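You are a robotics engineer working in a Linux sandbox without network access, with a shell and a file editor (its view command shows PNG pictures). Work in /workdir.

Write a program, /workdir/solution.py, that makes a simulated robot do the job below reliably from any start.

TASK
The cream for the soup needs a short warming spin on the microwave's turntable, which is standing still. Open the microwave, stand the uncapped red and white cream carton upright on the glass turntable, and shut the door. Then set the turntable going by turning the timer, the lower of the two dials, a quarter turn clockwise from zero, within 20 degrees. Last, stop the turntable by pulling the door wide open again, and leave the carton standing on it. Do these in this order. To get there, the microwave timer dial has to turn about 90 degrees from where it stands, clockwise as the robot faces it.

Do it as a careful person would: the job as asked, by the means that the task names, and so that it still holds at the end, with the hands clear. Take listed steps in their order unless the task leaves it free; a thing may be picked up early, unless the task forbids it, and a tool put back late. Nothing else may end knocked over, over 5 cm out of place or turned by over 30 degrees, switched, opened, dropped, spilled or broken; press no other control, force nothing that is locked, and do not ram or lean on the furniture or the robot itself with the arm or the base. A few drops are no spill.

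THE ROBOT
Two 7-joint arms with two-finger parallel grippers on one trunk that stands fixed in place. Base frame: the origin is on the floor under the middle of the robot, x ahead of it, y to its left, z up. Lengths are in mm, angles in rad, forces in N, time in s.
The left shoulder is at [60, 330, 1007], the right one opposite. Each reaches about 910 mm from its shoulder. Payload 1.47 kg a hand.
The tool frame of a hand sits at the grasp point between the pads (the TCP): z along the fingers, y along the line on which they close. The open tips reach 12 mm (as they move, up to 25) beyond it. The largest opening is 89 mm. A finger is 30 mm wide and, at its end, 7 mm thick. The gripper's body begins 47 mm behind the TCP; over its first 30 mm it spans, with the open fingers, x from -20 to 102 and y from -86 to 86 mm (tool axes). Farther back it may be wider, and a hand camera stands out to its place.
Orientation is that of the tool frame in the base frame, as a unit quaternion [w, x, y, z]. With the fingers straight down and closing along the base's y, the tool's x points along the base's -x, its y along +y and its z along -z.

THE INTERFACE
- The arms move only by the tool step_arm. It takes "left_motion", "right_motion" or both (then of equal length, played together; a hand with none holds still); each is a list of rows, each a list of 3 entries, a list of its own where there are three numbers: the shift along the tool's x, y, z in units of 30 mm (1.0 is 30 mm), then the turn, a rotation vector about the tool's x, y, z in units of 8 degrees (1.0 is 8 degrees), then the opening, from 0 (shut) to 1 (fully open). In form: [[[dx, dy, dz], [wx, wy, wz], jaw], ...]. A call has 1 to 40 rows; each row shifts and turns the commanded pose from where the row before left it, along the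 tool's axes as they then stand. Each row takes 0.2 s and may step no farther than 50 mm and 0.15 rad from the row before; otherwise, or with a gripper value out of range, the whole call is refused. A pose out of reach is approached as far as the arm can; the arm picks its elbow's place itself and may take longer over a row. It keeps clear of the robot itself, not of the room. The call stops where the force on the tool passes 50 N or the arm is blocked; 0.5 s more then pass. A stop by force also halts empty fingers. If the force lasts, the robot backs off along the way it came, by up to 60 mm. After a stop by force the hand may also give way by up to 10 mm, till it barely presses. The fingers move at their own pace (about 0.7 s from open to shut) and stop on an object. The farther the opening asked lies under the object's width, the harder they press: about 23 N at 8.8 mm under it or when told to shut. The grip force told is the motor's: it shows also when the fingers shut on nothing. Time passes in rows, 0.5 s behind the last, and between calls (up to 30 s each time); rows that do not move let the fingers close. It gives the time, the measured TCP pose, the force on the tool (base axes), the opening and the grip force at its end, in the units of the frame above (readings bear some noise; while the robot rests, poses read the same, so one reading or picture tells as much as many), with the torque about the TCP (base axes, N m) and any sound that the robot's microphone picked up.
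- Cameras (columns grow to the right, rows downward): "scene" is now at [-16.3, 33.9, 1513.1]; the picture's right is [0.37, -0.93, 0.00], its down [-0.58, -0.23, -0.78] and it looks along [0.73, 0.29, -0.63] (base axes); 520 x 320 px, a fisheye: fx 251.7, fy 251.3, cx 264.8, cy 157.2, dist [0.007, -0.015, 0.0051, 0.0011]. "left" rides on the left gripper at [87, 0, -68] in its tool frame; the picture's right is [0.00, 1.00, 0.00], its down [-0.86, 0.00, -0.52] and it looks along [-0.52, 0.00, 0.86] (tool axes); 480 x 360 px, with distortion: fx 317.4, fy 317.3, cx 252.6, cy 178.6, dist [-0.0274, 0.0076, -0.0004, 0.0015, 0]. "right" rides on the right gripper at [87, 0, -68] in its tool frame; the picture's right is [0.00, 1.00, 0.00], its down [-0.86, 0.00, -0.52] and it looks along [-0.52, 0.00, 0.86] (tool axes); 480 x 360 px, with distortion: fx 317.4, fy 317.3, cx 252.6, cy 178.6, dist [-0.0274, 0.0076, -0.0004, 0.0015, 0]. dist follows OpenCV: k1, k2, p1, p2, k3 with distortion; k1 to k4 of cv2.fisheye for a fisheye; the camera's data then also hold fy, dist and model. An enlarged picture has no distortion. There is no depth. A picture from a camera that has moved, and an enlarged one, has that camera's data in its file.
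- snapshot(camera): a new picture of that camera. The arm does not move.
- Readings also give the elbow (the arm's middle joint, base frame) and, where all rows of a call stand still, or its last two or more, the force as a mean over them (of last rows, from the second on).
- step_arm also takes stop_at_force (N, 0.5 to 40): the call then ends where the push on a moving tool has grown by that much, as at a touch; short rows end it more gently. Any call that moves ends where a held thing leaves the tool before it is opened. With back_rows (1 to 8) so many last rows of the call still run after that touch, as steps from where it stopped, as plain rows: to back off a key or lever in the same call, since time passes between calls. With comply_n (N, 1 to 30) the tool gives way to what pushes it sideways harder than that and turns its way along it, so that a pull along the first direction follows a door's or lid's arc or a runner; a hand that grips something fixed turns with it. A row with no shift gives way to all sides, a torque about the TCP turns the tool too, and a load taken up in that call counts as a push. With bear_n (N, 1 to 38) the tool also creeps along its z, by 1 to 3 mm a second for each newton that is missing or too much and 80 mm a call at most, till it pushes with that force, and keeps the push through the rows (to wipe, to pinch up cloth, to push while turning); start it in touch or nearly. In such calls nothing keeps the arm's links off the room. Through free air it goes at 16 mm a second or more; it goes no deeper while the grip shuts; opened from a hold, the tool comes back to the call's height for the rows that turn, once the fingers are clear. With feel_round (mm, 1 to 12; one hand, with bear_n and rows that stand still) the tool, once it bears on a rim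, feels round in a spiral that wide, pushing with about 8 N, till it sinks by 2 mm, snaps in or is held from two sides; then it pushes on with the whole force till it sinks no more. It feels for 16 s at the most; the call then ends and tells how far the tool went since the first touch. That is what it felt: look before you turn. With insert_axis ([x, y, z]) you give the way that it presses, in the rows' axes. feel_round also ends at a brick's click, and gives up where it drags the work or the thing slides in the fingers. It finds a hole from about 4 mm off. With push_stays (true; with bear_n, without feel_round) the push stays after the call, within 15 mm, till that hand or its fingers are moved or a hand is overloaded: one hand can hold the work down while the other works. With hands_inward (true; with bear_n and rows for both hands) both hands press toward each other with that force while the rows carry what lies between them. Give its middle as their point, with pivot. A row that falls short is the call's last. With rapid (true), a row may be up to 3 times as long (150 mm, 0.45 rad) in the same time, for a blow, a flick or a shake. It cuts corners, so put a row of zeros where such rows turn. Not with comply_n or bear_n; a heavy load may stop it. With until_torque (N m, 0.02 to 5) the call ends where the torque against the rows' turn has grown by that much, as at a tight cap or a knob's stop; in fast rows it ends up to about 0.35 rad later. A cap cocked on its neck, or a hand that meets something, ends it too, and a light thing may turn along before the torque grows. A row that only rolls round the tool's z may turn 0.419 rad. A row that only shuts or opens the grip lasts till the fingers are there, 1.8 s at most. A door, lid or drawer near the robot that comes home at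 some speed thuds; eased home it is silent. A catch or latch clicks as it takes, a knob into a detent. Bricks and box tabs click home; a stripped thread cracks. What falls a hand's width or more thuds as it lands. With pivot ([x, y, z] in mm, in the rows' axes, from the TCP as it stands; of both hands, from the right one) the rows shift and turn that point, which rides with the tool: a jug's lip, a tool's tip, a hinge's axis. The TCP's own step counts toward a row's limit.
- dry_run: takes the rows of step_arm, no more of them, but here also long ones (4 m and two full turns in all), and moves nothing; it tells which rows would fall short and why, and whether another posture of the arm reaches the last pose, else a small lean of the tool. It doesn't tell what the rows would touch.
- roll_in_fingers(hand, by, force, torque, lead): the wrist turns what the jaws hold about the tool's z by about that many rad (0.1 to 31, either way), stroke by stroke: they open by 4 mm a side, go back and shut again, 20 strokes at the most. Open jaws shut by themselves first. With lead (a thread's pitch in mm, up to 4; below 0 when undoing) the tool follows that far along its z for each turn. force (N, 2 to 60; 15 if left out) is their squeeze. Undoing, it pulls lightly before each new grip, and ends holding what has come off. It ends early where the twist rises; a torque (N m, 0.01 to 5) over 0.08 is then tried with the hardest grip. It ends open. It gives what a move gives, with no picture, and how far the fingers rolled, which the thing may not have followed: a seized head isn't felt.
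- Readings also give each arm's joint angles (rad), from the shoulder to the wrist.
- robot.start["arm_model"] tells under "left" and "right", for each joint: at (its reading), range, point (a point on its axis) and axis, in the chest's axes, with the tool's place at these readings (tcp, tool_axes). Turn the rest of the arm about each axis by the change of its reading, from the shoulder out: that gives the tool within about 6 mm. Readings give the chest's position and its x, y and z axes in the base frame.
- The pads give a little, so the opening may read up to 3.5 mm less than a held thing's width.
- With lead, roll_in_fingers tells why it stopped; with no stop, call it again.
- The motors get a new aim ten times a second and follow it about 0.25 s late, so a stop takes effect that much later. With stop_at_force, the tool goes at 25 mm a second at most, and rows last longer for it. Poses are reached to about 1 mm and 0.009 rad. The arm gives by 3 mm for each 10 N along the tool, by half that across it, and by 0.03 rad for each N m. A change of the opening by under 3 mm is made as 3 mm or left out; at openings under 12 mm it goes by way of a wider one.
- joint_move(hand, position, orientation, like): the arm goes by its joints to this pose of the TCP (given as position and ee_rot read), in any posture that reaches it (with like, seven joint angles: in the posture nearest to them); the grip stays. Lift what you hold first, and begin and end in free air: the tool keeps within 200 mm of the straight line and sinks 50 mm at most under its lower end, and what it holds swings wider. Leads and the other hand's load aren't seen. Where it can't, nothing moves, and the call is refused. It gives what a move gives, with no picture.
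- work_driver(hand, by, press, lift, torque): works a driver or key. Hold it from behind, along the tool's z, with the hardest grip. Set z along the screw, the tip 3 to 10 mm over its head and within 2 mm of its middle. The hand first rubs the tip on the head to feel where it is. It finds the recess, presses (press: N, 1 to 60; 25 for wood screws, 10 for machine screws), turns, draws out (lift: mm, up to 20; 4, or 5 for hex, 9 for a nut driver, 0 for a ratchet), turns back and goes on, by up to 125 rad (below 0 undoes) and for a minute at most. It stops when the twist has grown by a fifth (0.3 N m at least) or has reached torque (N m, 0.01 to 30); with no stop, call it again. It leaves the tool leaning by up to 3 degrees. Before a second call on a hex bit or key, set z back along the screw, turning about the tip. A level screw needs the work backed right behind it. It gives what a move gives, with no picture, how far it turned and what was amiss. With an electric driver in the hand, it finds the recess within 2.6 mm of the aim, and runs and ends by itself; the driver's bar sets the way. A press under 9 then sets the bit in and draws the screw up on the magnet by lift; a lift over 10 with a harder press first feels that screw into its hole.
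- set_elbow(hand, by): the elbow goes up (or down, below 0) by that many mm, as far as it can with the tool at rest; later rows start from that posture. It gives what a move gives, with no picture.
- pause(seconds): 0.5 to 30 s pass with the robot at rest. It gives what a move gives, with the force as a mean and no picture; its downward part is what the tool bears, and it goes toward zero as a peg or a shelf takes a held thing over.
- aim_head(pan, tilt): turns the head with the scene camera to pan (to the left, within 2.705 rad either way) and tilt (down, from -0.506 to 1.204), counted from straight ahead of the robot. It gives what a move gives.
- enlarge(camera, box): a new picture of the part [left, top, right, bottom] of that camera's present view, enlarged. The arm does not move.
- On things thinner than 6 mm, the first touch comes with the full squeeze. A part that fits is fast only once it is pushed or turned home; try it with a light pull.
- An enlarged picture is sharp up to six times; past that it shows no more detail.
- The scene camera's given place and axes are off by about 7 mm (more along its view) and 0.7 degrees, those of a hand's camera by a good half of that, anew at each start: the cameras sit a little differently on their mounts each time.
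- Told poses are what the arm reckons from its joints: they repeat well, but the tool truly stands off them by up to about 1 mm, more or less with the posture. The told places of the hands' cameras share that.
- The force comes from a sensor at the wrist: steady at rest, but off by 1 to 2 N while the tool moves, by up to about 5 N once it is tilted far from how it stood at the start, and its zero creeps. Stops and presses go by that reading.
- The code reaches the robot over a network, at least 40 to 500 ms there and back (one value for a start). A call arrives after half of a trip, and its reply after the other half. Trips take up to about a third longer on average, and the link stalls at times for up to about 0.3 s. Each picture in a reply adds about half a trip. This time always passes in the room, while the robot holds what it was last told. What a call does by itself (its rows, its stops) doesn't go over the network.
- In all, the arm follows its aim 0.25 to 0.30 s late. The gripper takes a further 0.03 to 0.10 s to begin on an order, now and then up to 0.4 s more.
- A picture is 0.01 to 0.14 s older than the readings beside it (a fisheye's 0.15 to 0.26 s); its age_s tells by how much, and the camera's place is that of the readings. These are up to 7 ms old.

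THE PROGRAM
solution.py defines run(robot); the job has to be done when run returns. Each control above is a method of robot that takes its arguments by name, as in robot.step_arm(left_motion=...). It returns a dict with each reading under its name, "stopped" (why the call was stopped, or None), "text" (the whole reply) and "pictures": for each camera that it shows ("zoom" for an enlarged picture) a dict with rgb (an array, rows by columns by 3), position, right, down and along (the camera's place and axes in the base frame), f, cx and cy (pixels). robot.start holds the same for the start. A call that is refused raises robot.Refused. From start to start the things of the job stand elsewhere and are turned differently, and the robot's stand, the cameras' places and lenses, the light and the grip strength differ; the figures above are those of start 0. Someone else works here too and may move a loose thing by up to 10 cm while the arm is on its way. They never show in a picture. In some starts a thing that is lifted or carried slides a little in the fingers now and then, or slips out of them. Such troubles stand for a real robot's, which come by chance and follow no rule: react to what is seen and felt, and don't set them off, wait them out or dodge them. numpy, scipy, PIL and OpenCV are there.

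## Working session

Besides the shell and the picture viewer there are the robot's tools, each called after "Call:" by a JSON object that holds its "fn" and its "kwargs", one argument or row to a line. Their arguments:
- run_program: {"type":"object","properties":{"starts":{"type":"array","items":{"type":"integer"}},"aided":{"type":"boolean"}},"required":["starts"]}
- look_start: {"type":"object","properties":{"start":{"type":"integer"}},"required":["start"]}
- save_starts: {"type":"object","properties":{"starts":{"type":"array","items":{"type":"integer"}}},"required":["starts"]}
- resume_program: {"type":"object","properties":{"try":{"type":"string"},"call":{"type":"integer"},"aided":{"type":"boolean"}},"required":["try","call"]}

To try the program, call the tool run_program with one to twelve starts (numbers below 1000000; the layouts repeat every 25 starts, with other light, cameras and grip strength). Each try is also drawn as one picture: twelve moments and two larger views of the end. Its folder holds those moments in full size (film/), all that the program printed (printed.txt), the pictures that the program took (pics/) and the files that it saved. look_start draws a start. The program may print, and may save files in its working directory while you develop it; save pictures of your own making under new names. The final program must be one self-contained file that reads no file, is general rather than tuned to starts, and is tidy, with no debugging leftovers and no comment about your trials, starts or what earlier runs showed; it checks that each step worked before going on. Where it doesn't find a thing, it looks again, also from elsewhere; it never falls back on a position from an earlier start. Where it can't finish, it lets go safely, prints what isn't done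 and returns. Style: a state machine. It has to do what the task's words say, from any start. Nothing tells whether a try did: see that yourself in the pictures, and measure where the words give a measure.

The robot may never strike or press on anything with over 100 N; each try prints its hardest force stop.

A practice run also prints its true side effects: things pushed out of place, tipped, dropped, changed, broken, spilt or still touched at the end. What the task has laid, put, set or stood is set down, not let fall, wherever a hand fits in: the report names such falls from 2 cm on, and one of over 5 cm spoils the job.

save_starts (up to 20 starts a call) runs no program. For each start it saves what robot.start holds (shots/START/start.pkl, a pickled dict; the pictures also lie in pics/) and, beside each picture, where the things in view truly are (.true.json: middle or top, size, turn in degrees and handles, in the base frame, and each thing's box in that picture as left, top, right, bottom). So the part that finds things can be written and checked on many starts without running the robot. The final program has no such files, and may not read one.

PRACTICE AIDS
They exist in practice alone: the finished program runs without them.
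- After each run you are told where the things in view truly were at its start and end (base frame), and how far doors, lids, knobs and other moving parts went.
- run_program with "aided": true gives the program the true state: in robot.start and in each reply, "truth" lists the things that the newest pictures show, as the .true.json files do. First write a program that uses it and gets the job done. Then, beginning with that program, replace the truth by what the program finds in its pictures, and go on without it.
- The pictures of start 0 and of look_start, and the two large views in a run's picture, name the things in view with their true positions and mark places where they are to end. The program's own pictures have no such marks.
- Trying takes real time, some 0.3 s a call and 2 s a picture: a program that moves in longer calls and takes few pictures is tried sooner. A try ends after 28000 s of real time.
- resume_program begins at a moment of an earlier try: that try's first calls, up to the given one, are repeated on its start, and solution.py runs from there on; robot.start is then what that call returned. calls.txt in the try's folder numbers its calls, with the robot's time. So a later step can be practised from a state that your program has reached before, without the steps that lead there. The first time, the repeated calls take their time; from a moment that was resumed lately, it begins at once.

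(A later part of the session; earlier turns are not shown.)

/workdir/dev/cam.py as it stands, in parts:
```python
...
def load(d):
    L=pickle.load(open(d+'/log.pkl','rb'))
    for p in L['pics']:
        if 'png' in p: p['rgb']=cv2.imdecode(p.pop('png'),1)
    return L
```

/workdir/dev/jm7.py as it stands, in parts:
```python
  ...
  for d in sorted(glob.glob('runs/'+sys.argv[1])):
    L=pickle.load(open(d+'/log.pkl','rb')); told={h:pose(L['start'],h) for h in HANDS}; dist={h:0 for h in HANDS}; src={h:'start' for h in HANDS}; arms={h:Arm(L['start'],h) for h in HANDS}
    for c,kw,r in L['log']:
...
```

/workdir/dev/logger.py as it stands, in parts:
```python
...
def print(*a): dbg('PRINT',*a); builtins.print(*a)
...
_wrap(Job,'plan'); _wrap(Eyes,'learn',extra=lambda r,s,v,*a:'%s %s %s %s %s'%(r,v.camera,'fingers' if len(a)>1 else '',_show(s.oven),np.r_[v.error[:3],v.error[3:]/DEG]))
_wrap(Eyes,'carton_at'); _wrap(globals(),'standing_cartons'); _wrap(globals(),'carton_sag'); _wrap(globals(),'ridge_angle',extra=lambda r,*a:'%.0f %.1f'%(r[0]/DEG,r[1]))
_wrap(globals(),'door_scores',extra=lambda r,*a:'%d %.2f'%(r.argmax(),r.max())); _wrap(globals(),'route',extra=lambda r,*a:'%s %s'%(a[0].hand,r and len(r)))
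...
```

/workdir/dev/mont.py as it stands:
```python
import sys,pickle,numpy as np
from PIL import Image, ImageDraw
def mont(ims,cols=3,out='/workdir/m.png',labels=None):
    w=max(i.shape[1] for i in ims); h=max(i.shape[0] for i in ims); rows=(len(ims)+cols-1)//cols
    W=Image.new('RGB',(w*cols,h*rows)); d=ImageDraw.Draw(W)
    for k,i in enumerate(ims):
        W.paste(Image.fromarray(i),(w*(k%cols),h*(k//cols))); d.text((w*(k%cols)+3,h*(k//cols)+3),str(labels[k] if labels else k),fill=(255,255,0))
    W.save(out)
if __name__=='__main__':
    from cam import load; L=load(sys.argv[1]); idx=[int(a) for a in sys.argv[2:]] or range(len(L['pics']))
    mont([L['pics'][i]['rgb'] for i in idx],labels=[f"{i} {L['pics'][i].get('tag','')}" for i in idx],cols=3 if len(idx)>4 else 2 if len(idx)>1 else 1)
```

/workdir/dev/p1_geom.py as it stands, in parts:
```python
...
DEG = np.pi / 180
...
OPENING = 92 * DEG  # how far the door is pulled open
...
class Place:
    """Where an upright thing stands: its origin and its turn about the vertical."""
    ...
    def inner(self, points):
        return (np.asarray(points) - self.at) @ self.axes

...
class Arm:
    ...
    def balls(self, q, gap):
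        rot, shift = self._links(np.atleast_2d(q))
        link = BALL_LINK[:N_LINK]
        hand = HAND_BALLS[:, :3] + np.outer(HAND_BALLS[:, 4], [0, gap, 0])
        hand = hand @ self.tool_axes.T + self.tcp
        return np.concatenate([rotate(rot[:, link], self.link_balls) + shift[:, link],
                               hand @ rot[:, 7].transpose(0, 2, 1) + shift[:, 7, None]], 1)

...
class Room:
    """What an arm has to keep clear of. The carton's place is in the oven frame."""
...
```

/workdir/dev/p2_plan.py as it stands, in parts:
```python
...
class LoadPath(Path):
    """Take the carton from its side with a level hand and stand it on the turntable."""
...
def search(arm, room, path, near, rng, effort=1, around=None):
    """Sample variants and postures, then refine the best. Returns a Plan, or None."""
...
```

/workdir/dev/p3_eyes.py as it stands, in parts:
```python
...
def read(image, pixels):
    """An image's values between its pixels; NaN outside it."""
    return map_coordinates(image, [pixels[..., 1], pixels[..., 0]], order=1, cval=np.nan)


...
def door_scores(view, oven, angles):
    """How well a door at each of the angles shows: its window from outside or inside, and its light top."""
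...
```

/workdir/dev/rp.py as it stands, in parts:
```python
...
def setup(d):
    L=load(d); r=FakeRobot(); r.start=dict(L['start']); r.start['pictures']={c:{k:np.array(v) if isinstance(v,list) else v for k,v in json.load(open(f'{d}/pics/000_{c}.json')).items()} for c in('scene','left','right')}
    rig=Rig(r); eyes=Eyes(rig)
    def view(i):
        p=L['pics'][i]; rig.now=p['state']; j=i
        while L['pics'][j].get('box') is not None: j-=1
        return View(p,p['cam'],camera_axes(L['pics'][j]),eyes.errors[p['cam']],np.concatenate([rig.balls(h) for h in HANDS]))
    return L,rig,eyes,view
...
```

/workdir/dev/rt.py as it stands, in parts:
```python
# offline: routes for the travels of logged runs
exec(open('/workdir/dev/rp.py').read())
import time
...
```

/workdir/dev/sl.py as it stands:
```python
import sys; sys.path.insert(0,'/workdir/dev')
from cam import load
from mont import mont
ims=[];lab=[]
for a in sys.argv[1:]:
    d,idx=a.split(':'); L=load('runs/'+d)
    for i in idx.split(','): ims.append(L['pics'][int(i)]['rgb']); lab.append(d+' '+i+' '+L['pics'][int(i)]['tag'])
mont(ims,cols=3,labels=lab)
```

Call:
{"fn": "run_program", "kwargs": {
  "starts": [111,112,114,118,119,120,125,126,127,128,129,130]
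}}

```text
start 111: the program ran to its end; ended at 333 s after 190 calls; force stops 0; side effects: none; picture: runs/014_start111/film.png
truly, at the start (base frame, mm): microwave door middle [461.0, -481.0, 1051.0], turned to 0.0 degrees (shut 0.0, open 100.0); light cream carton middle [614.0, -110.0, 976.0], turned -1.0 degrees; microwave timer dial middle [279.0, -624.0, 1007.0], turned to 0.0 degrees (shut 0.0, open 300.0); microwave power dial middle [279.0, -624.0, 1104.0], turned to 180.0 degrees (shut 0.0, open 180.0)
truly, at the end (base frame, mm): microwave door middle [445.0, -234.0, 1051.0], turned to 91.9 degrees (shut 0.0, open 100.0); light cream carton middle [573.0, -635.0, 1028.0], turned 123.0 degrees; microwave plate top [572.0, -604.0, 962.0], turned 1.0 degrees; microwave timer dial middle [279.0, -624.0, 1007.0], turned to 89.0 degrees (shut 0.0, open 300.0); microwave power dial middle [279.0, -624.0, 1104.0], turned to 180.0 degrees (shut 0.0, open 180.0)
truly, parts that move: microwave door turns from 0 (shut) to 100 (open) degrees: 0 at the start, 0 to 92 on the way, 91.9 at the end; microwave timer dial turns from 0 (shut) to 300 (open) degrees: 0 at the start, 0 to 98.1 on the way, 89 at the end; microwave power dial turns from 0 (shut) to 180 (open) degrees: 180 at the start, 180 to 180 on the way, 180 at the end; microwave turntable turns from 0 (shut) to 90 (open) degrees: 0 at the start, 0 to 1216.1 on the way, 1216.1 at the end
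Done: the carton has had its spin, and stands on the turntable behind the open door.

start 112: the program ran to its end; ended at 378 s after 211 calls; force stops 0; side effects: none; picture: runs/014_start112/film.png
truly, at the start (base frame, mm): microwave door middle [496.0, -446.0, 1051.0], turned to 0.0 degrees (shut 0.0, open 100.0); light cream carton middle [612.0, -166.0, 976.0], turned -20.0 degrees; microwave timer dial middle [314.0, -588.0, 1007.0], turned to 0.0 degrees (shut 0.0, open 300.0); microwave power dial middle [314.0, -588.0, 1104.0], turned to 180.0 degrees (shut 0.0, open 180.0); microwave turntable middle [607.0, -569.0, 958.0], turned to 0.0 degrees (shut 0.0, open 90.0)
truly, at the end (base frame, mm): microwave door middle [480.0, -198.0, 1051.0], turned to 91.8 degrees (shut 0.0, open 100.0); light cream carton middle [610.0, -568.0, 1028.0], turned -104.0 degrees; microwave plate top [607.0, -569.0, 962.0], turned 171.0 degrees; microwave timer dial middle [314.0, -588.0, 1007.0], turned to 88.2 degrees (shut 0.0, open 300.0); microwave power dial middle [314.0, -588.0, 1104.0], turned to 180.0 degrees (shut 0.0, open 180.0)
truly, parts that move: microwave door turns from 0 (shut) to 100 (open) degrees: 0 at the start, 0 to 92.2 on the way, 91.8 at the end; microwave timer dial turns from 0 (shut) to 300 (open) degrees: 0 at the start, 0 to 98.5 on the way, 88.2 at the end; microwave power dial turns from 0 (shut) to 180 (open) degrees: 180 at the start, 180 to 180 on the way, 180 at the end; microwave turntable turns from 0 (shut) to 90 (open) degrees: 0 at the start, 0 to 1385.7 on the way, 1385.7 at the end
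Done: the carton has had its spin, and stands on the turntable behind the open door.

start 114: the program ran to its end; ended at 264 s after 169 calls; force stops 0; side effects: none; picture: runs/014_start114/film.png
truly, at the start (base frame, mm): microwave door middle [616.0, -114.0, 1051.0], turned to 0.0 degrees (shut 0.0, open 100.0); light cream carton middle [554.0, 194.0, 976.0], turned -148.0 degrees; microwave plate top [782.0, -122.0, 962.0], turned -90.0 degrees; microwave timer dial middle [589.0, -343.0, 1007.0], turned to 0.0 degrees (shut 0.0, open 300.0); microwave power dial middle [589.0, -343.0, 1104.0], turned to 180.0 degrees (shut 0.0, open 180.0)
truly, at the end (base frame, mm): microwave door middle [430.0, 50.0, 1051.0], turned to 92.1 degrees (shut 0.0, open 100.0); light cream carton middle [783.0, -122.0, 1028.0], turned -158.0 degrees; microwave plate top [782.0, -122.0, 962.0], turned -143.0 degrees; microwave timer dial middle [589.0, -343.0, 1007.0], turned to 90.9 degrees (shut 0.0, open 300.0); microwave power dial middle [589.0, -343.0, 1104.0], turned to 180.0 degrees (shut 0.0, open 180.0)
truly, parts that move: microwave door turns from 0 (shut) to 100 (open) degrees: 0 at the start, 0 to 92.1 on the way, 92.1 at the end; microwave timer dial turns from 0 (shut) to 300 (open) degrees: 0 at the start, 0 to 98.2 on the way, 90.9 at the end; microwave power dial turns from 0 (shut) to 180 (open) degrees: 180 at the start, 180 to 180 on the way, 180 at the end; microwave turntable turns from 0 (shut) to 90 (open) degrees: 0 at the start, 0 to 1027.3 on the way, 1027.3 at the end
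Done: the carton has had its spin, and stands on the turntable behind the open door.

start 118: the program ran to its end; ended at 319 s after 167 calls; force stops 0; side effects: none; picture: runs/014_start118/film.png
truly, at the start (base frame, mm): microwave door middle [666.0, 36.0, 1051.0], turned to 0.0 degrees (shut 0.0, open 100.0); light cream carton middle [601.0, 358.0, 976.0], turned -119.0 degrees; microwave plate top [831.0, 28.0, 962.0], turned -90.0 degrees; microwave timer dial middle [638.0, -193.0, 1007.0], turned to 0.0 degrees (shut 0.0, open 300.0); microwave power dial middle [638.0, -193.0, 1104.0], turned to 180.0 degrees (shut 0.0, open 180.0)
truly, at the end (base frame, mm): microwave door middle [480.0, 199.0, 1051.0], turned to 91.8 degrees (shut 0.0, open 100.0); light cream carton middle [833.0, 27.0, 1028.0], turned 42.0 degrees; microwave plate top [831.0, 28.0, 962.0], turned 47.0 degrees; microwave timer dial middle [638.0, -193.0, 1007.0], turned to 89.0 degrees (shut 0.0, open 300.0)
truly, parts that move: microwave door turns from 0 (shut) to 100 (open) degrees: 0 at the start, 0 to 92.2 on the way, 91.8 at the end; microwave timer dial turns from 0 (shut) to 300 (open) degrees: 0 at the start, 0 to 98 on the way, 89 at the end; microwave power dial turns from 0 (shut) to 180 (open) degrees: 180 at the start, 180 to 180 on the way, 180 at the end; microwave turntable turns from 0 (shut) to 90 (open) degrees: 0 at the start, 0 to 1216.7 on the way, 1216.7 at the end
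Done: the carton has had its spin, and stands on the turntable behind the open door.

start 119: the program ran to its end; ended at 300 s after 198 calls; force stops 0; side effects: none; picture: runs/014_start119/film.png
truly, at the start (base frame, mm): microwave door middle [461.0, -481.0, 1051.0], turned to -0.0 degrees (shut 0.0, open 100.0); light cream carton middle [609.0, -98.0, 976.0], turned 94.0 degrees; microwave plate top [572.0, -604.0, 962.0], turned -135.0 degrees; microwave power dial middle [279.0, -624.0, 1104.0], turned to 180.0 degrees (shut 0.0, open 180.0); microwave turntable middle [572.0, -604.0, 958.0], turned to 0.0 degrees (shut 0.0, open 90.0)
truly, at the end (base frame, mm): microwave door middle [445.0, -233.0, 1051.0], turned to 92.0 degrees (shut 0.0, open 100.0); light cream carton middle [552.0, -593.0, 1028.0], turned 3.0 degrees; microwave timer dial middle [279.0, -624.0, 1007.0], turned to 91.1 degrees (shut 0.0, open 300.0); microwave power dial middle [279.0, -624.0, 1104.0], turned to 180.0 degrees (shut 0.0, open 180.0)
truly, parts that move: microwave door turns from 0 (shut) to 100 (open) degrees: -0 at the start, -0 to 92.1 on the way, 92 at the end; microwave power dial turns from 0 (shut) to 180 (open) degrees: 180 at the start, 180 to 180 on the way, 180 at the end; microwave turntable turns from 0 (shut) to 90 (open) degrees: 0 at the start, 0 to 1098.6 on the way, 1098.6 at the end; microwave timer dial turns from 0 (shut) to 300 (open) degrees: 0 at the start, 0 to 99.3 on the way, 91.1 at the end
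Done: the carton has had its spin, and stands on the turntable behind the open door.

start 120: the program ran to its end; ended at 305 s after 184 calls; force stops 0; side effects: none; picture: runs/014_start120/film.png
truly, at the start (base frame, mm): microwave door middle [461.0, -481.0, 1051.0], turned to 0.0 degrees (shut 0.0, open 100.0); light cream carton middle [519.0, -198.0, 976.0], turned -133.0 degrees; microwave timer dial middle [279.0, -624.0, 1007.0], turned to 0.0 degrees (shut 0.0, open 300.0); microwave power dial middle [279.0, -624.0, 1104.0], turned to 180.0 degrees (shut 0.0, open 180.0)
truly, at the end (base frame, mm): microwave door middle [445.0, -233.0, 1051.0], turned to 92.0 degrees (shut 0.0, open 100.0); light cream carton middle [553.0, -617.0, 1028.0], turned -113.0 degrees; microwave plate top [572.0, -604.0, 962.0], turned -56.0 degrees; microwave timer dial middle [279.0, -624.0, 1007.0], turned to 90.0 degrees (shut 0.0, open 300.0); microwave power dial middle [279.0, -624.0, 1104.0], turned to 180.0 degrees (shut 0.0, open 180.0)
truly, parts that move: microwave door turns from 0 (shut) to 100 (open) degrees: 0 at the start, 0 to 92 on the way, 92 at the end; microwave timer dial turns from 0 (shut) to 300 (open) degrees: 0 at the start, 0 to 98.8 on the way, 90 at the end; microwave power dial turns from 0 (shut) to 180 (open) degrees: 180 at the start, 180 to 180 on the way, 180 at the end; microwave turntable turns from 0 (shut) to 90 (open) degrees: 0 at the start, 0 to 1159.3 on the way, 1159.3 at the end
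Done: the carton has had its spin, and stands on the turntable behind the open door.

start 125: the program ran to its end; ended at 366 s after 192 calls; force stops 0; side effects: none; picture: runs/014_start125/film.png
truly, at the start (base frame, mm): microwave door middle [666.0, 86.0, 1051.0], turned to 0.0 degrees (shut 0.0, open 100.0); light cream carton middle [534.0, 443.0, 976.0], turned -101.0 degrees; microwave plate top [831.0, 78.0, 962.0], turned -90.0 degrees; microwave timer dial middle [638.0, -143.0, 1007.0], turned to 0.0 degrees (shut 0.0, open 300.0); microwave power dial middle [638.0, -143.0, 1104.0], turned to 180.0 degrees (shut 0.0, open 180.0)
truly, at the end (base frame, mm): microwave door middle [480.0, 251.0, 1051.0], turned to 92.4 degrees (shut 0.0, open 100.0); light cream carton middle [830.0, 76.0, 1028.0], turned 58.0 degrees; microwave plate top [831.0, 78.0, 962.0], turned 65.0 degrees; microwave timer dial middle [638.0, -143.0, 1007.0], turned to 89.2 degrees (shut 0.0, open 300.0)
truly, parts that move: microwave door turns from 0 (shut) to 100 (open) degrees: 0 at the start, 0 to 92.4 on the way, 92.4 at the end; microwave timer dial turns from 0 (shut) to 300 (open) degrees: 0 at the start, 0 to 98.2 on the way, 89.2 at the end; microwave power dial turns from 0 (shut) to 180 (open) degrees: 180 at the start, 180 to 180 on the way, 180 at the end; microwave turntable turns from 0 (shut) to 90 (open) degrees: 0 at the start, 0 to 1235.2 on the way, 1235.2 at the end
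Trouble in shift_carton: the carton has slipped in the fingers
Done: the carton has had its spin, and stands on the turntable behind the open door.

start 126: the program ran to its end; ended at 256 s after 165 calls; force stops 0; side effects: none; picture: runs/014_start126/film.png
truly, at the start (base frame, mm): microwave door middle [666.0, 36.0, 1051.0], turned to 0.0 degrees (shut 0.0, open 100.0); light cream carton middle [540.0, 327.0, 976.0], turned -39.0 degrees; microwave plate top [831.0, 28.0, 962.0], turned -90.0 degrees; microwave timer dial middle [638.0, -193.0, 1007.0], turned to 0.0 degrees (shut 0.0, open 300.0); microwave power dial middle [638.0, -193.0, 1104.0], turned to 180.0 degrees (shut 0.0, open 180.0)
truly, at the end (base frame, mm): microwave door middle [480.0, 201.0, 1051.0], turned to 92.5 degrees (shut 0.0, open 100.0); light cream carton middle [832.0, 30.0, 1028.0], turned -64.0 degrees; microwave plate top [831.0, 28.0, 962.0], turned -141.0 degrees; microwave timer dial middle [638.0, -193.0, 1007.0], turned to 90.7 degrees (shut 0.0, open 300.0)
truly, parts that move: microwave door turns from 0 (shut) to 100 (open) degrees: 0 at the start, 0 to 92.5 on the way, 92.5 at the end; microwave timer dial turns from 0 (shut) to 300 (open) degrees: 0 at the start, 0 to 98.3 on the way, 90.7 at the end; microwave power dial turns from 0 (shut) to 180 (open) degrees: 180 at the start, 180 to 180 on the way, 180 at the end; microwave turntable turns from 0 (shut) to 90 (open) degrees: 0 at the start, 0 to 1029.3 on the way, 1029.3 at the end
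Done: the carton has had its spin, and stands on the turntable behind the open door.

start 127: the program ran to its end; ended at 313 s after 166 calls; force stops 0; side effects: none; picture: runs/014_start127/film.png
truly, at the start (base frame, mm): microwave door middle [666.0, 36.0, 1051.0], turned to 0.0 degrees (shut 0.0, open 100.0); light cream carton middle [639.0, 439.0, 976.0], turned 151.0 degrees; microwave timer dial middle [638.0, -193.0, 1007.0], turned to 0.0 degrees (shut 0.0, open 300.0); microwave power dial middle [638.0, -193.0, 1104.0], turned to 180.0 degrees (shut 0.0, open 180.0)
truly, at the end (base frame, mm): microwave door middle [480.0, 201.0, 1051.0], turned to 92.2 degrees (shut 0.0, open 100.0); light cream carton middle [833.0, 25.0, 1028.0], turned -20.0 degrees; microwave plate top [831.0, 28.0, 962.0], turned 86.0 degrees; microwave timer dial middle [638.0, -193.0, 1007.0], turned to 88.5 degrees (shut 0.0, open 300.0)
truly, parts that move: microwave door turns from 0 (shut) to 100 (open) degrees: 0 at the start, 0 to 92.4 on the way, 92.2 at the end; microwave timer dial turns from 0 (shut) to 300 (open) degrees: 0 at the start, 0 to 97.8 on the way, 88.5 at the end; microwave power dial turns from 0 (shut) to 180 (open) degrees: 180 at the start, 180 to 180 on the way, 180 at the end; microwave turntable turns from 0 (shut) to 90 (open) degrees: 0 at the start, 0 to 1255.6 on the way, 1255.6 at the end
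Done: the carton has had its spin, and stands on the turntable behind the open door.

start 128: the program ran to its end; ended at 266 s after 174 calls; force stops 0; side effects: none; picture: runs/014_start128/film.png
truly, at the start (base frame, mm): microwave door middle [616.0, 36.0, 1051.0], turned to 0.0 degrees (shut 0.0, open 100.0); light cream carton middle [454.0, 351.0, 976.0], turned 149.0 degrees; microwave timer dial middle [588.0, -193.0, 1007.0], turned to 0.0 degrees (shut 0.0, open 300.0); microwave power dial middle [588.0, -193.0, 1104.0], turned to 180.0 degrees (shut 0.0, open 180.0)
truly, at the end (base frame, mm): microwave door middle [430.0, 200.0, 1051.0], turned to 92.1 degrees (shut 0.0, open 100.0); light cream carton middle [779.0, 27.0, 1028.0], turned 170.0 degrees; microwave plate top [781.0, 28.0, 962.0], turned -84.0 degrees; microwave timer dial middle [588.0, -193.0, 1007.0], turned to 90.7 degrees (shut 0.0, open 300.0)
truly, parts that move: microwave door turns from 0 (shut) to 100 (open) degrees: 0 at the start, 0 to 92.2 on the way, 92.1 at the end; microwave timer dial turns from 0 (shut) to 300 (open) degrees: 0 at the start, 0 to 98.9 on the way, 90.7 at the end; microwave power dial turns from 0 (shut) to 180 (open) degrees: 180 at the start, 180 to 180 on the way, 180 at the end; microwave turntable turns from 0 (shut) to 90 (open) degrees: 0 at the start, 0 to 1086 on the way, 1086 at the end
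Done: the carton has had its spin, and stands on the turntable behind the open door.

start 129: the program ran to its end; ended at 423 s after 228 calls; force stops 0; side effects: none; picture: runs/014_start129/film.png
truly, at the start (base frame, mm): microwave door middle [666.0, -64.0, 1051.0], turned to 0.0 degrees (shut 0.0, open 100.0); light cream carton middle [553.0, 220.0, 976.0], turned -31.0 degrees; microwave timer dial middle [639.0, -293.0, 1007.0], turned to 0.0 degrees (shut 0.0, open 300.0); microwave power dial middle [639.0, -293.0, 1104.0], turned to 180.0 degrees (shut 0.0, open 180.0)
truly, at the end (base frame, mm): microwave door middle [480.0, 101.0, 1051.0], turned to 92.2 degrees (shut 0.0, open 100.0); light cream carton middle [829.0, -72.0, 1028.0], turned 114.0 degrees; microwave plate top [832.0, -72.0, 962.0], turned 41.0 degrees; microwave timer dial middle [639.0, -293.0, 1007.0], turned to 88.8 degrees (shut 0.0, open 300.0)
truly, parts that move: microwave door turns from 0 (shut) to 100 (open) degrees: 0 at the start, 0 to 92.4 on the way, 92.2 at the end; microwave timer dial turns from 0 (shut) to 300 (open) degrees: 0 at the start, 0 to 97.9 on the way, 88.8 at the end; microwave power dial turns from 0 (shut) to 180 (open) degrees: 180 at the start, 180 to 180 on the way, 180 at the end; microwave turntable turns from 0 (shut) to 90 (open) degrees: 0 at the start, 0 to 1210.8 on the way, 1210.8 at the end
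Trouble in shift_carton: the carton has slipped in the fingers
Trouble in load_carton: the carton has slipped in the fingers
Done: the carton has had its spin, and stands on the turntable behind the open door.

start 130: the program ran to its end; ended at 272 s after 169 calls; force stops 0; side effects: none; picture: runs/014_start130/film.png
truly, at the start (base frame, mm): microwave door middle [666.0, -64.0, 1051.0], turned to 0.0 degrees (shut 0.0, open 100.0); light cream carton middle [577.0, 292.0, 976.0], turned 69.0 degrees; microwave plate top [832.0, -72.0, 962.0], turned -90.0 degrees; microwave timer dial middle [639.0, -293.0, 1007.0], turned to 0.0 degrees (shut 0.0, open 300.0); microwave power dial middle [639.0, -293.0, 1104.0], turned to 180.0 degrees (shut 0.0, open 180.0)
truly, at the end (base frame, mm): microwave door middle [480.0, 99.0, 1051.0], turned to 91.6 degrees (shut 0.0, open 100.0); light cream carton middle [831.0, -72.0, 1028.0], turned -2.0 degrees; microwave plate top [832.0, -72.0, 962.0], turned -166.0 degrees; microwave timer dial middle [639.0, -293.0, 1007.0], turned to 91.1 degrees (shut 0.0, open 300.0)
truly, parts that move: microwave door turns from 0 (shut) to 100 (open) degrees: 0 at the start, 0 to 91.7 on the way, 91.6 at the end; microwave timer dial turns from 0 (shut) to 300 (open) degrees: 0 at the start, 0 to 98.1 on the way, 91.1 at the end; microwave power dial turns from 0 (shut) to 180 (open) degrees: 180 at the start, 180 to 180 on the way, 180 at the end; microwave turntable turns from 0 (shut) to 90 (open) degrees: 0 at the start, 0 to 1004.2 on the way, 1004.2 at the end
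Done: the carton has had its spin, and stands on the turntable behind the open door.
```

```bash
cd /workdir; grep -E "PRINT|GLIDE|REFUSED|JOINT ERR" runs/014_start*/debug.txt | grep -v "Done:" | cut -c1-240; grep -h " plan " runs/014_start*/debug.txt | awk '{print $4,$5,$6}' | sort | awk '{k=$1" "$2; v=substr($3,2)+0; if(!(k in m)||v<m[k])m[k]=v; n[k]++} END{for(k in m)print k,n[k],m[k]}'; sed -n '/== load_carton/,/== shut_door/p' runs/014_start129/debug.txt | cut -c1-170
```

```text
runs/014_start111/debug.txt: 324.3    JOINT ERR 0.41 right [ 0.58  0.01  0.76  1.04 -0.77  2.25 -1.36] [ 0.99 -0.    0.35  1.05 -0.76  2.25 -1.37] [ 0.58  0.01  0.76  1.03 -0.77  2.26 -1.37]
runs/014_start111/debug.txt: 324.3    GLIDE the right arm took another posture [ 0.58  0.01  0.76  1.03 -0.77  2.26 -1.37] [ 1.03 -0.83 -0.47  1.37 -0.56  2.46 -2.19]
runs/014_start112/debug.txt: 246.1    JOINT ERR 0.33 left [-0.24  1.33  1.55  1.02 -0.11  1.85 -1.56] [-0.2   1.54  1.88  0.99 -0.42  1.92 -1.39] [-0.24  1.33  1.55  1.02 -0.11  1.85 -1.56]
runs/014_start119/debug.txt: 121.7    JOINT ERR 0.23 right [ 0.46 -0.09  0.58  1.1  -0.44  2.47 -1.16] [ 0.92 -0.07  0.19  1.09 -0.47  2.49 -1.12] [ 0.69 -0.08  0.39  1.09 -0.46  2.48 -1.14]
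runs/014_start119/debug.txt: 121.7    GLIDE the right arm took another posture [ 0.69 -0.08  0.39  1.09 -0.46  2.48 -1.14] [ 1.03 -0.83 -0.47  1.37 -0.56  2.46 -2.19]
runs/014_start119/debug.txt: 143.1    JOINT ERR 0.25 right [ 0.25 -0.04 -2.27  2.23  0.65  2.3  -2.63] [ 0.75 -0.03 -2.78  2.23  0.65  2.31 -2.65] [ 0.51 -0.04 -2.54  2.23  0.65  2.31 -2.64]
runs/014_start119/debug.txt: 292.8    JOINT ERR 0.40 right [ 0.46  0.    0.48  1.08 -0.48  2.29 -1.06] [ 0.86  0.01  0.09  1.07 -0.48  2.29 -1.06] [ 0.46  0.    0.48  1.08 -0.48  2.29 -1.06]
runs/014_start119/debug.txt: 292.8    GLIDE the right arm took another posture [ 0.46  0.    0.48  1.08 -0.48  2.29 -1.06] [ 1.08 -0.55 -0.16  1.24 -0.58  2.26 -1.79]
runs/014_start125/debug.txt:  68.5 PRINT Trouble in shift_carton: the carton has slipped in the fingers
runs/014_start128/debug.txt: 124.4    JOINT ERR 0.16 right [ 0.95 -0.11  0.46  2.42 -1.21  1.84  2.36] [ 1.29 -0.1   0.13  2.41 -1.23  1.87  2.37] [ 1.13 -0.1   0.28  2.41 -1.22  1.85  2.37]
runs/014_start129/debug.txt:  68.7 PRINT Trouble in shift_carton: the carton has slipped in the fingers
runs/014_start129/debug.txt: 211.1 PRINT Trouble in load_carton: the carton has slipped in the fingers
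LoadPath right 27 0.72
DialPath right 12 1
ViewPath right 12 1.4
ShiftPath right 1 1.15
ShiftPath left 13 0.94
DoorPath left 27 1.04
DoorPath right 9 1.15
 178.2 == load_carton
 178.2     plan #38 LoadPath right m1.00 [ -29.    1. -166. -268.  -27. -227.  -24.  179.  -17.]
 178.2     route #38 right 2
 198.2     standing_cartons #39 [[([ 480.1 -254.9  910.2] 150.6), 0.81]]
 198.2     carton_at #39 ([-173.4 -363.3    0. ] 150.4)
 200.8     standing_cartons #40 [[([ 480.8 -255.5  909.8] 151.5), 0.75]]
 200.8     carton_at #40 ([-172.7 -363.9    0. ] 151.3)
 203.0     standing_cartons #41 [[([ 481.8 -255.7  909.5] 151.5), 0.70]]
 203.0     carton_at #41 ([-171.7 -364.1    0. ] 151.3)
 211.1     carton_sag #42 [19.07, 0.81]
 211.1 PRINT Trouble in load_carton: the carton has slipped in the fingers
 211.1 == let_go
 216.0    step right stopped in row 5 (right hand): the force on the tool changed [482.6, -255.9, 981.2] [-0.7, -0.3, 0.1] 54.5 
 220.1 == check
 220.1     route #42 right 2
 233.4     door_scores #44 93 0.28
 235.9     standing_cartons #46 [[([ 878.6 -118.5  963.3] 0.0), 0.00]]
 235.9     carton_at #46 None
 235.9     standing_cartons #46 [[([ 489.1 -256.6  912.5] 152.1), 0.54], [([ 492.5 -258.4  907.9] 61.2), 0.30], [([791.4 364.3 910.8] 21.6), 0.18]]
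 235.9     standing_cartons #47 [[([ 487.9 -258.8  910.5] 152.1), 0.88]]
 235.9     carton_at #47 ([-165.6 -367.2    0. ] 151.9)
 235.9 == load_carton
 235.9     plan #47 LoadPath right m1.00 [ -28.    1. -167. -290.  -27. -227.  -21.  179.  -17.]
 235.9     route #47 right 2
 256.5     standing_cartons #48 [[([ 487.  -259.1  910.6] 152.1), 0.81]]
 256.5     carton_at #48 ([-166.5 -367.5    0. ] 151.9)
 259.0     standing_cartons #49 [[([ 488.6 -260.2  909.3] 152.1), 0.76]]
 259.0     carton_at #49 ([-164.9 -368.6    0. ] 151.9)
 261.1     standing_cartons #50 [[([ 488.5 -259.6  910. ] 152.1), 0.71]]
 261.1     carton_at #50 ([-165.  -368.1    0. ] 151.9)
 268.6     carton_sag #51 [1.00, 0.63]
 272.8     carton_sag #52 [1.61, 0.65]
 285.3     carton_sag #53 [6.08, 0.82]
 287.9    step right stopped in row 5 (right hand): the force on the tool changed [832.3, -70.0, 1021.8] [-0.6, -0.1, 0.7] 54.7 
 295.1 == check
 295.1     route #53 right 2
 309.5     door_scores #55 93 0.29
 312.1     standing_cartons #57 [[([829.4 -71.8 964.7] 156.6), 0.59]]
 312.1     carton_at #57 ([ 176.4 -181.2   52. ] 156.4)
 312.1 == shut_door
```

View /workdir/runs/014_start129/film.png

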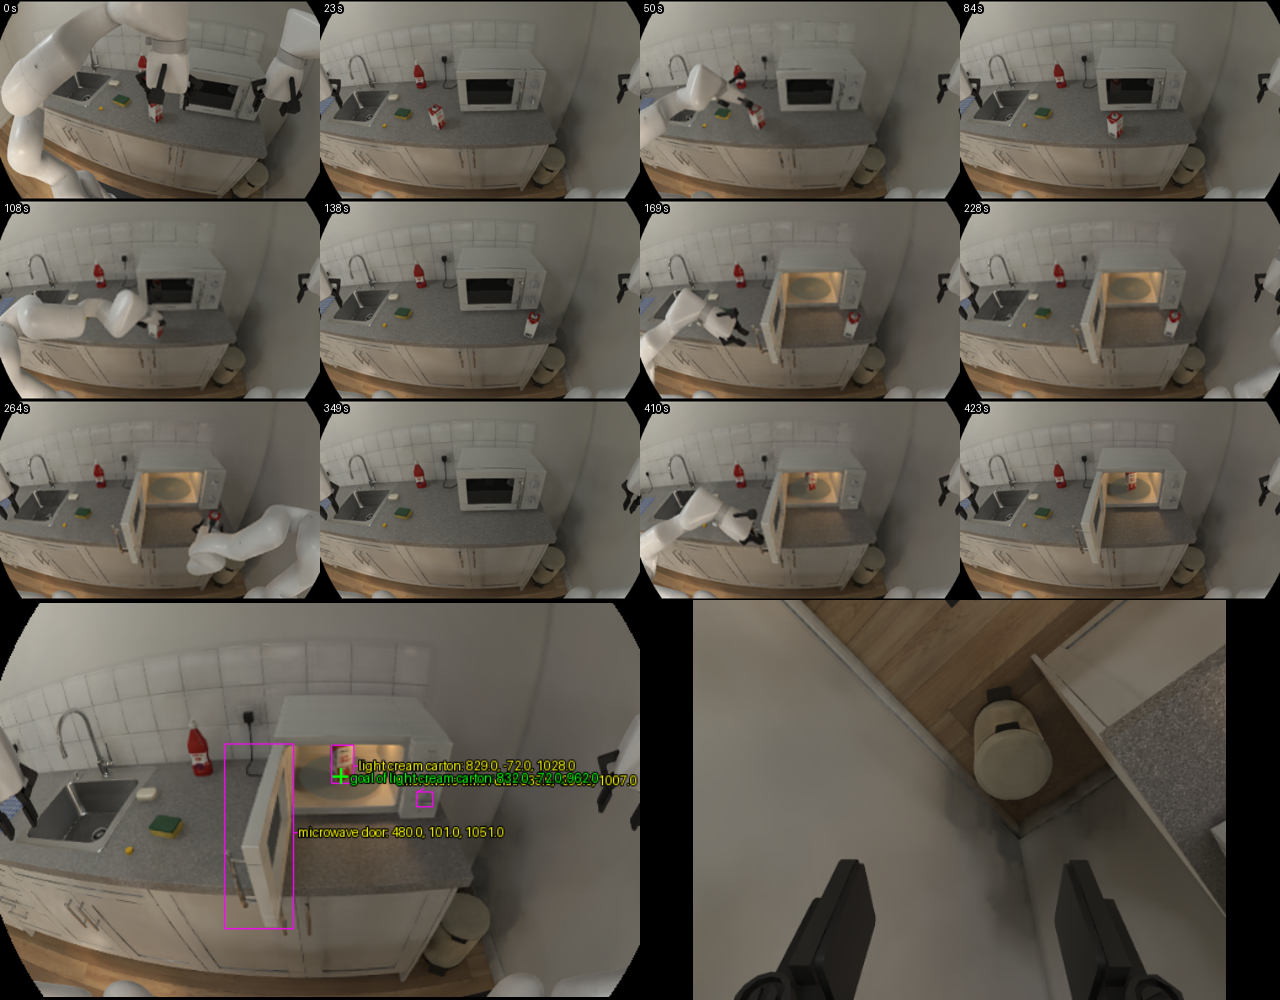

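```bash
cd /workdir; cat > dev/st.py <<'E'
exec(open('/workdir/dev/rp.py').read())
import collections
S=collections.defaultdict(list)
for d in sorted(sum([glob.glob('runs/'+a) for a in sys.argv[1:]],[])):
    L=pickle.load(open(d+'/log.pkl','rb')); state=''; last=None; legn=0
    for line in open(d+'/debug.txt'):
        w=line.split()
        if len(w)<3: continue
        if w[1]=='==': state=w[2]; legn=0; continue
        if not w[2].startswith('#'): continue
        p=L['pics'][int(w[2][1:])]; cam='scene' if p['cam']=='scene' else 'hand'
        if w[1]=='door_scores': S['door %s'%('open' if int(w[3])>45 else 'shut')].append((float(w[4]),d[5:],w[3]))
        if w[1]=='ridge_angle': S['ridge '+cam].append((float(w[4]),d[5:],w[3]))
        if w[1]=='standing_cartons':
            sh=[float(x) for x in re.findall(r'\), (-?[\d.]+)\]',line)]; last=sh[0]
            if len(sh)>1: S['counter coarse'].append((sh[0],d[5:],sh))
        if w[1]=='carton_at':
            k='none' if 'None' in line else 'plate' if ' 52. ]' in line else 'counter'
            S['at %s %s %s'%(cam,k,state if cam=='hand' else '')].append((-last if k=='none' else last,d[5:],w[2]))
        if w[1]=='carton_sag':
            a,b=eval(line[line.index('['):]); S['sag share '+state].append((b,d[5:],w[2])); S['-sag %s %d'%(state,legn)].append((-a,d[5:])); legn+=1
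        if w[1]=='learn' and w[3]=='False': S['learn false'].append((0,d[5:],w[2],w[4],w[5]))
for k in sorted(S): v=sorted(S[k]); print(k,len(v),'median',v[len(v)//2][0],v[:5])
E
python dev/st.py '010_start*' '013_start*' '014_start*'
```

```text
-sag load_carton 0 36 median -0.9 [(-19.07, '014_start129'), (-4.56, '010_start2'), (-2.15, '014_start127'), (-2.0, '014_start114'), (-2.0, '014_start126')]
-sag load_carton 1 35 median -1.45 [(-7.93, '010_start8'), (-4.44, '010_start2'), (-4.43, '013_start16'), (-3.22, '013_start17'), (-2.47, '013_start18')]
-sag load_carton 2 35 median -1.1 [(-8.28, '010_start8'), (-6.08, '014_start129'), (-4.28, '010_start2'), (-3.02, '013_start17'), (-2.35, '014_start127')]
-sag shift_carton 0 41 median -0.74 [(-24.6, '010_start20'), (-20.56, '010_start10'), (-19.64, '014_start125'), (-12.71, '010_start6'), (-8.91, '010_start6')]
-sag shift_carton 1 37 median -1.74 [(-26.38, '010_start10'), (-13.02, '014_start129'), (-10.73, '010_start6'), (-8.39, '014_start114'), (-7.3, '010_start2')]
-sag shift_carton 2 35 median -1.4 [(-12.51, '010_start8'), (-10.41, '010_start6'), (-7.63, '014_start114'), (-6.76, '010_start20'), (-6.31, '010_start2')]
-sag shift_carton 3 24 median -0.71 [(-6.61, '014_start114'), (-6.39, '014_start126'), (-2.92, '013_start24'), (-2.55, '013_start13'), (-2.34, '014_start125')]
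at hand counter load_carton 108 median 0.76 [(0.53, '014_start125', '#40'), (0.57, '014_start119', '#32'), (0.58, '010_start19', '#31'), (0.58, '014_start111', '#32'), (0.59, '014_start120', '#32')]
at hand counter shift_carton 123 median 0.97 [(0.83, '010_start6', '#13'), (0.89, '013_start16', '#13'), (0.89, '014_start118', '#13'), (0.9, '013_start18', '#13'), (0.91, '013_start22', '#13')]
at scene counter  155 median 0.88 [(0.61, '013_start15', '#24'), (0.63, '010_start5', '#23'), (0.68, '010_start19', '#23'), (0.75, '013_start17', '#8'), (0.76, '013_start22', '#39')]
at scene none  38 median -0.0 [(-0.4, '013_start14', '#24'), (-0.32, '013_start14', '#25'), (-0.0, '010_start1', '#27'), (-0.0, '010_start10', '#44'), (-0.0, '010_start12', '#31')]
at scene plate  67 median 0.8 [(0.46, '013_start21', '#52'), (0.48, '014_start111', '#52'), (0.51, '010_start6', '#46'), (0.55, '013_start13', '#39'), (0.55, '013_start13', '#52')]
counter coarse 153 median 0.5 [(0.17, '013_start14', [0.17, 0.17, 0.1]), (0.29, '013_start15', [0.29, 0.2, 0.17]), (0.32, '013_start9', [0.32, 0.18, 0.17]), (0.33, '010_start5', [0.33, 0.21, 0.16]), (0.34, '014_start127', [0.34, 0.21, 0.17])]
door open 106 median 0.56 [(0.28, '014_start129', '93'), (0.28, '014_start129', '93'), (0.29, '014_start129', '93'), (0.34, '010_start6', '93'), (0.34, '010_start6', '93')]
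door shut 152 median 0.84 [(0.59, '010_start10', '0'), (0.61, '014_start111', '0'), (0.64, '013_start18', '0'), (0.64, '013_start23', '0'), (0.64, '014_start127', '0')]
learn false 16 median 0 [(0, '010_start19', '#47', 'right', '(['), (0, '010_start6', '#10', 'right', 'fingers'), (0, '010_start6', '#11', 'left', 'fingers'), (0, '010_start6', '#12', 'left', 'fingers'), (0, '010_start6', '#13', 'left', 'fingers')]
ridge hand 70 median 31.3 [(8.6, '014_start114', '97'), (9.7, '014_start130', '97'), (11.9, '014_start129', '97'), (15.7, '013_start23', '0'), (16.0, '013_start15', '96')]
sag share load_carton 106 median 0.64 [(0.44, '014_start118', '#33'), (0.45, '013_start15', '#34'), (0.45, '013_start21', '#34'), (0.45, '013_start22', '#34'), (0.46, '013_start14', '#35')]
sag share shift_carton 137 median 0.92 [(0.74, '010_start10', '#23'), (0.82, '010_start5', '#15'), (0.83, '010_start20', '#23'), (0.83, '010_start20', '#24'), (0.84, '010_start2', '#14')]
```

```bash
cd /workdir; grep -E "#2[2-7] " runs/013_start14/debug.txt | cut -c1-220; grep ridge runs/014_start114/debug.txt runs/014_start130/debug.txt; python dev/sl.py 013_start14:23,24,25 014_start129:44 013_start21:52 014_start111:52 014_start114:44,46 014_start130:46
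```

```text
 150.8     learn #22 True left  ([602.5  56.8 909.6] -0.0) [ 3.14  1.36 -3.23  0.03 -0.07 -0.35]
 150.8     standing_cartons #23 [[([743.2 326.3 913.8] 30.0), 0.17], [([755.8 322.3 907.7] 22.2), 0.17], [([740.3 325.  911. ] 73.8), 0.10]]
 150.8     standing_cartons #24 [[([751.4 329.5 908.4] 26.1), 0.40]]
 150.8     carton_at #24 None
 150.8     standing_cartons #25 [[([781.8 332.3 909.6] 30.0), 0.32]]
 150.8     carton_at #25 None
 170.2     route #25 left 2
 181.6     door_scores #27 92 0.39
runs/014_start114/debug.txt: 212.1     ridge_angle #43 0 18.5
runs/014_start114/debug.txt: 223.5     ridge_angle #45 97 8.6
runs/014_start130/debug.txt: 219.4     ridge_angle #43 0 26.6
runs/014_start130/debug.txt: 231.4     ridge_angle #45 97 9.7
```

View /workdir/m.png

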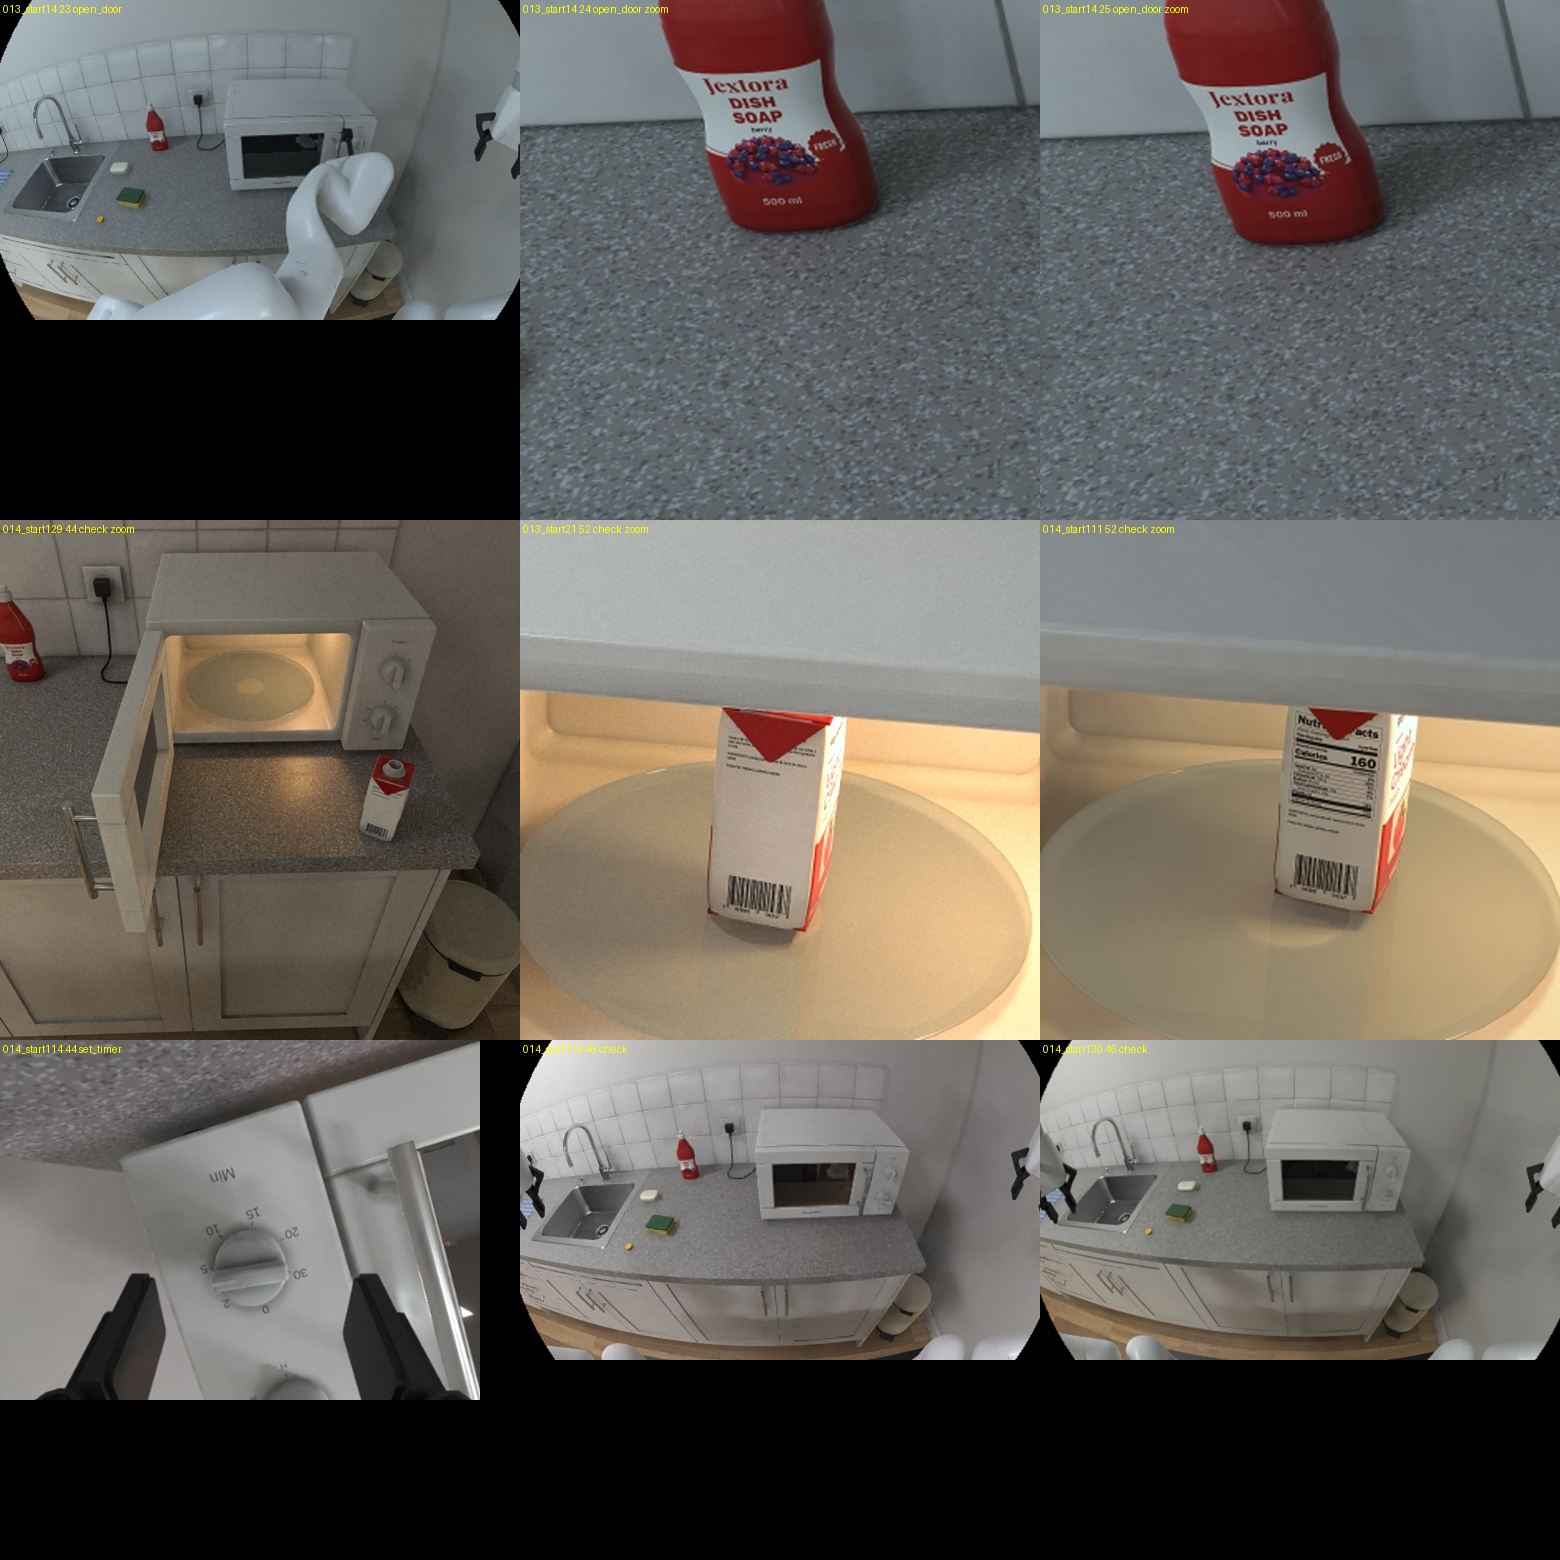

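```bash
cd /workdir; cat > dev/ds.py <<'E'
exec(open('/workdir/dev/rp.py').read())
angles=np.arange(0,105)*DEG; out=[]; rid=[]
for d in sorted(sum([glob.glob('runs/'+a) for a in sys.argv[1:]],[])):
    L,rig,eyes,view=setup(d); oven=Place(*L['oven_est'])
    for c in eyes.errors: eyes.errors[c][:]=L['errors'][c]
    for line in open(d+'/debug.txt'):
        w=line.split()
        if len(w)>3 and w[1]=='door_scores' and int(w[3])>45:
            s=door_scores(view(int(w[2][1:])),oven,angles); b=s.argmax(); o=s[np.abs(np.arange(105)-b)>10]
            out.append((round(s.max(),2),round(o.max(),2),b,d[5:],oven.inner(view(int(w[2][1:])).position).round()))
for o in sorted(out,key=lambda o:o[0]-o[1])[:14]: print(o)
print(sorted(set(o[2] for o in out)))
E
python dev/ds.py '010_start*' '013_start*' '014_start*'
```

```text
(np.float64(0.34), np.float64(0.13), np.int64(93), '010_start6', array([-615., -198.,  592.]))
(np.float64(0.34), np.float64(0.12), np.int64(93), '010_start6', array([-615., -198.,  592.]))
(np.float64(0.34), np.float64(0.11), np.int64(93), '010_start6', array([-615., -198.,  592.]))
(np.float64(0.29), np.float64(-0.03), np.int64(93), '014_start129', array([-667., -109.,  607.]))
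(np.float64(0.28), np.float64(-0.09), np.int64(93), '014_start129', array([-667., -109.,  607.]))
(np.float64(0.28), np.float64(-0.1), np.int64(93), '014_start129', array([-667., -109.,  607.]))
(np.float64(0.48), np.float64(0.09), np.int64(92), '014_start111', array([-643., -212.,  611.]))
(np.float64(0.34), np.float64(-0.05), np.int64(92), '014_start129', array([-667., -109.,  607.]))
(np.float64(0.46), np.float64(0.06), np.int64(92), '013_start23', array([-652., -189.,  607.]))
(np.float64(0.48), np.float64(0.07), np.int64(92), '013_start23', array([-652., -189.,  607.]))
(np.float64(0.4), np.float64(-0.02), np.int64(92), '010_start8', array([-616., -192.,  603.]))
(np.float64(0.46), np.float64(0.04), np.int64(92), '013_start23', array([-652., -189.,  607.]))
(np.float64(0.4), np.float64(-0.03), np.int64(92), '010_start8', array([-616., -192.,  603.]))
(np.float64(0.4), np.float64(-0.05), np.int64(93), '013_start9', array([-673., -107.,  610.]))
[np.int64(91), np.int64(92), np.int64(93)]
```

```bash
cd /workdir; cat > dev/lp.py <<'E'
exec(open('/workdir/dev/rp.py').read())
import time
REST = np.array([1.03, -0.83, -0.47, 1.37, -0.56, 2.46, -2.19])
rng=np.random.default_rng(0)
for d in sys.argv[1:]:
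    d='runs/'+d; L,rig,eyes,view=setup(d); oven=Place(*L['oven_est'])
    line=[l for l in open(d+'/debug.txt') if 'LoadPath' in l][-1]; c=np.array(line[line.index('[')+1:line.index(']')].split(),float)
    out=[line.split()[5]]
    for name,at,yaw in (('front',[c[2],c[3],0],c[4]),('half',[(c[2]-26)/2,(c[3]+c[5])/2,0],(c[4]+c[6])/2),('sill',[-26,c[5],0],c[6])):
        carton=Place(np.array(at,float),yaw*DEG); t=time.time()
        room=Room(oven,OPENING,carton,rig.arms['left'].balls(REST,89)[0])
        p=search(rig.arms['right'],room,LoadPath(carton),REST,rng)
        out.append('%s %s %.0fs'%(name,p and '%.2f'%p.margin,time.time()-t))
    print(d,c,*out)
E
python dev/lp.py 014_start111 014_start112 014_start114 014_start119 014_start125 014_start128 014_start129 013_start22
```

```text
runs/014_start111 [  58.    1.  -95. -287.   67. -185.   65.  149.   31.] m0.81 front 0.78 3s half 0.70 3s sill 0.05 3s
runs/014_start112 [ -56.    1. -125. -155.  -17. -148.  -14.  179.   -5.] m0.98 front 0.34 3s half 0.58 3s sill 0.05 3s
runs/014_start114 [ -42.    1. -162. -275.  -36. -227.  -23.  179.  -16.] m1.00 front 1.00 3s half 1.00 3s sill 1.00 3s
runs/014_start119 [  82.    1.  -78. -257.   67. -197.   65.  159.   29.] m0.80 front 0.70 3s half 0.82 3s sill -0.61 3s
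runs/014_start125 [ -14.    1. -152. -252.  -13. -171.  -10.  179.   -7.] m1.00 front 1.00 4s half 1.00 3s sill 1.00 3s
runs/014_start128 [ -34.    1.  -63. -183.  -21. -188.  -16.  179.  -16.] m1.00 front 0.60 3s half 1.00 3s sill 1.00 3s
runs/014_start129 [ -28.    1. -167. -290.  -27. -227.  -21.  179.  -17.] m1.00 front 1.00 4s half 1.00 4s sill 1.00 3s
runs/013_start22 [ -24.    1. -142. -216.  -18. -230.  -16.  179.  -16.] m1.00 front 1.00 3s half 1.00 3s sill 1.00 3s
```

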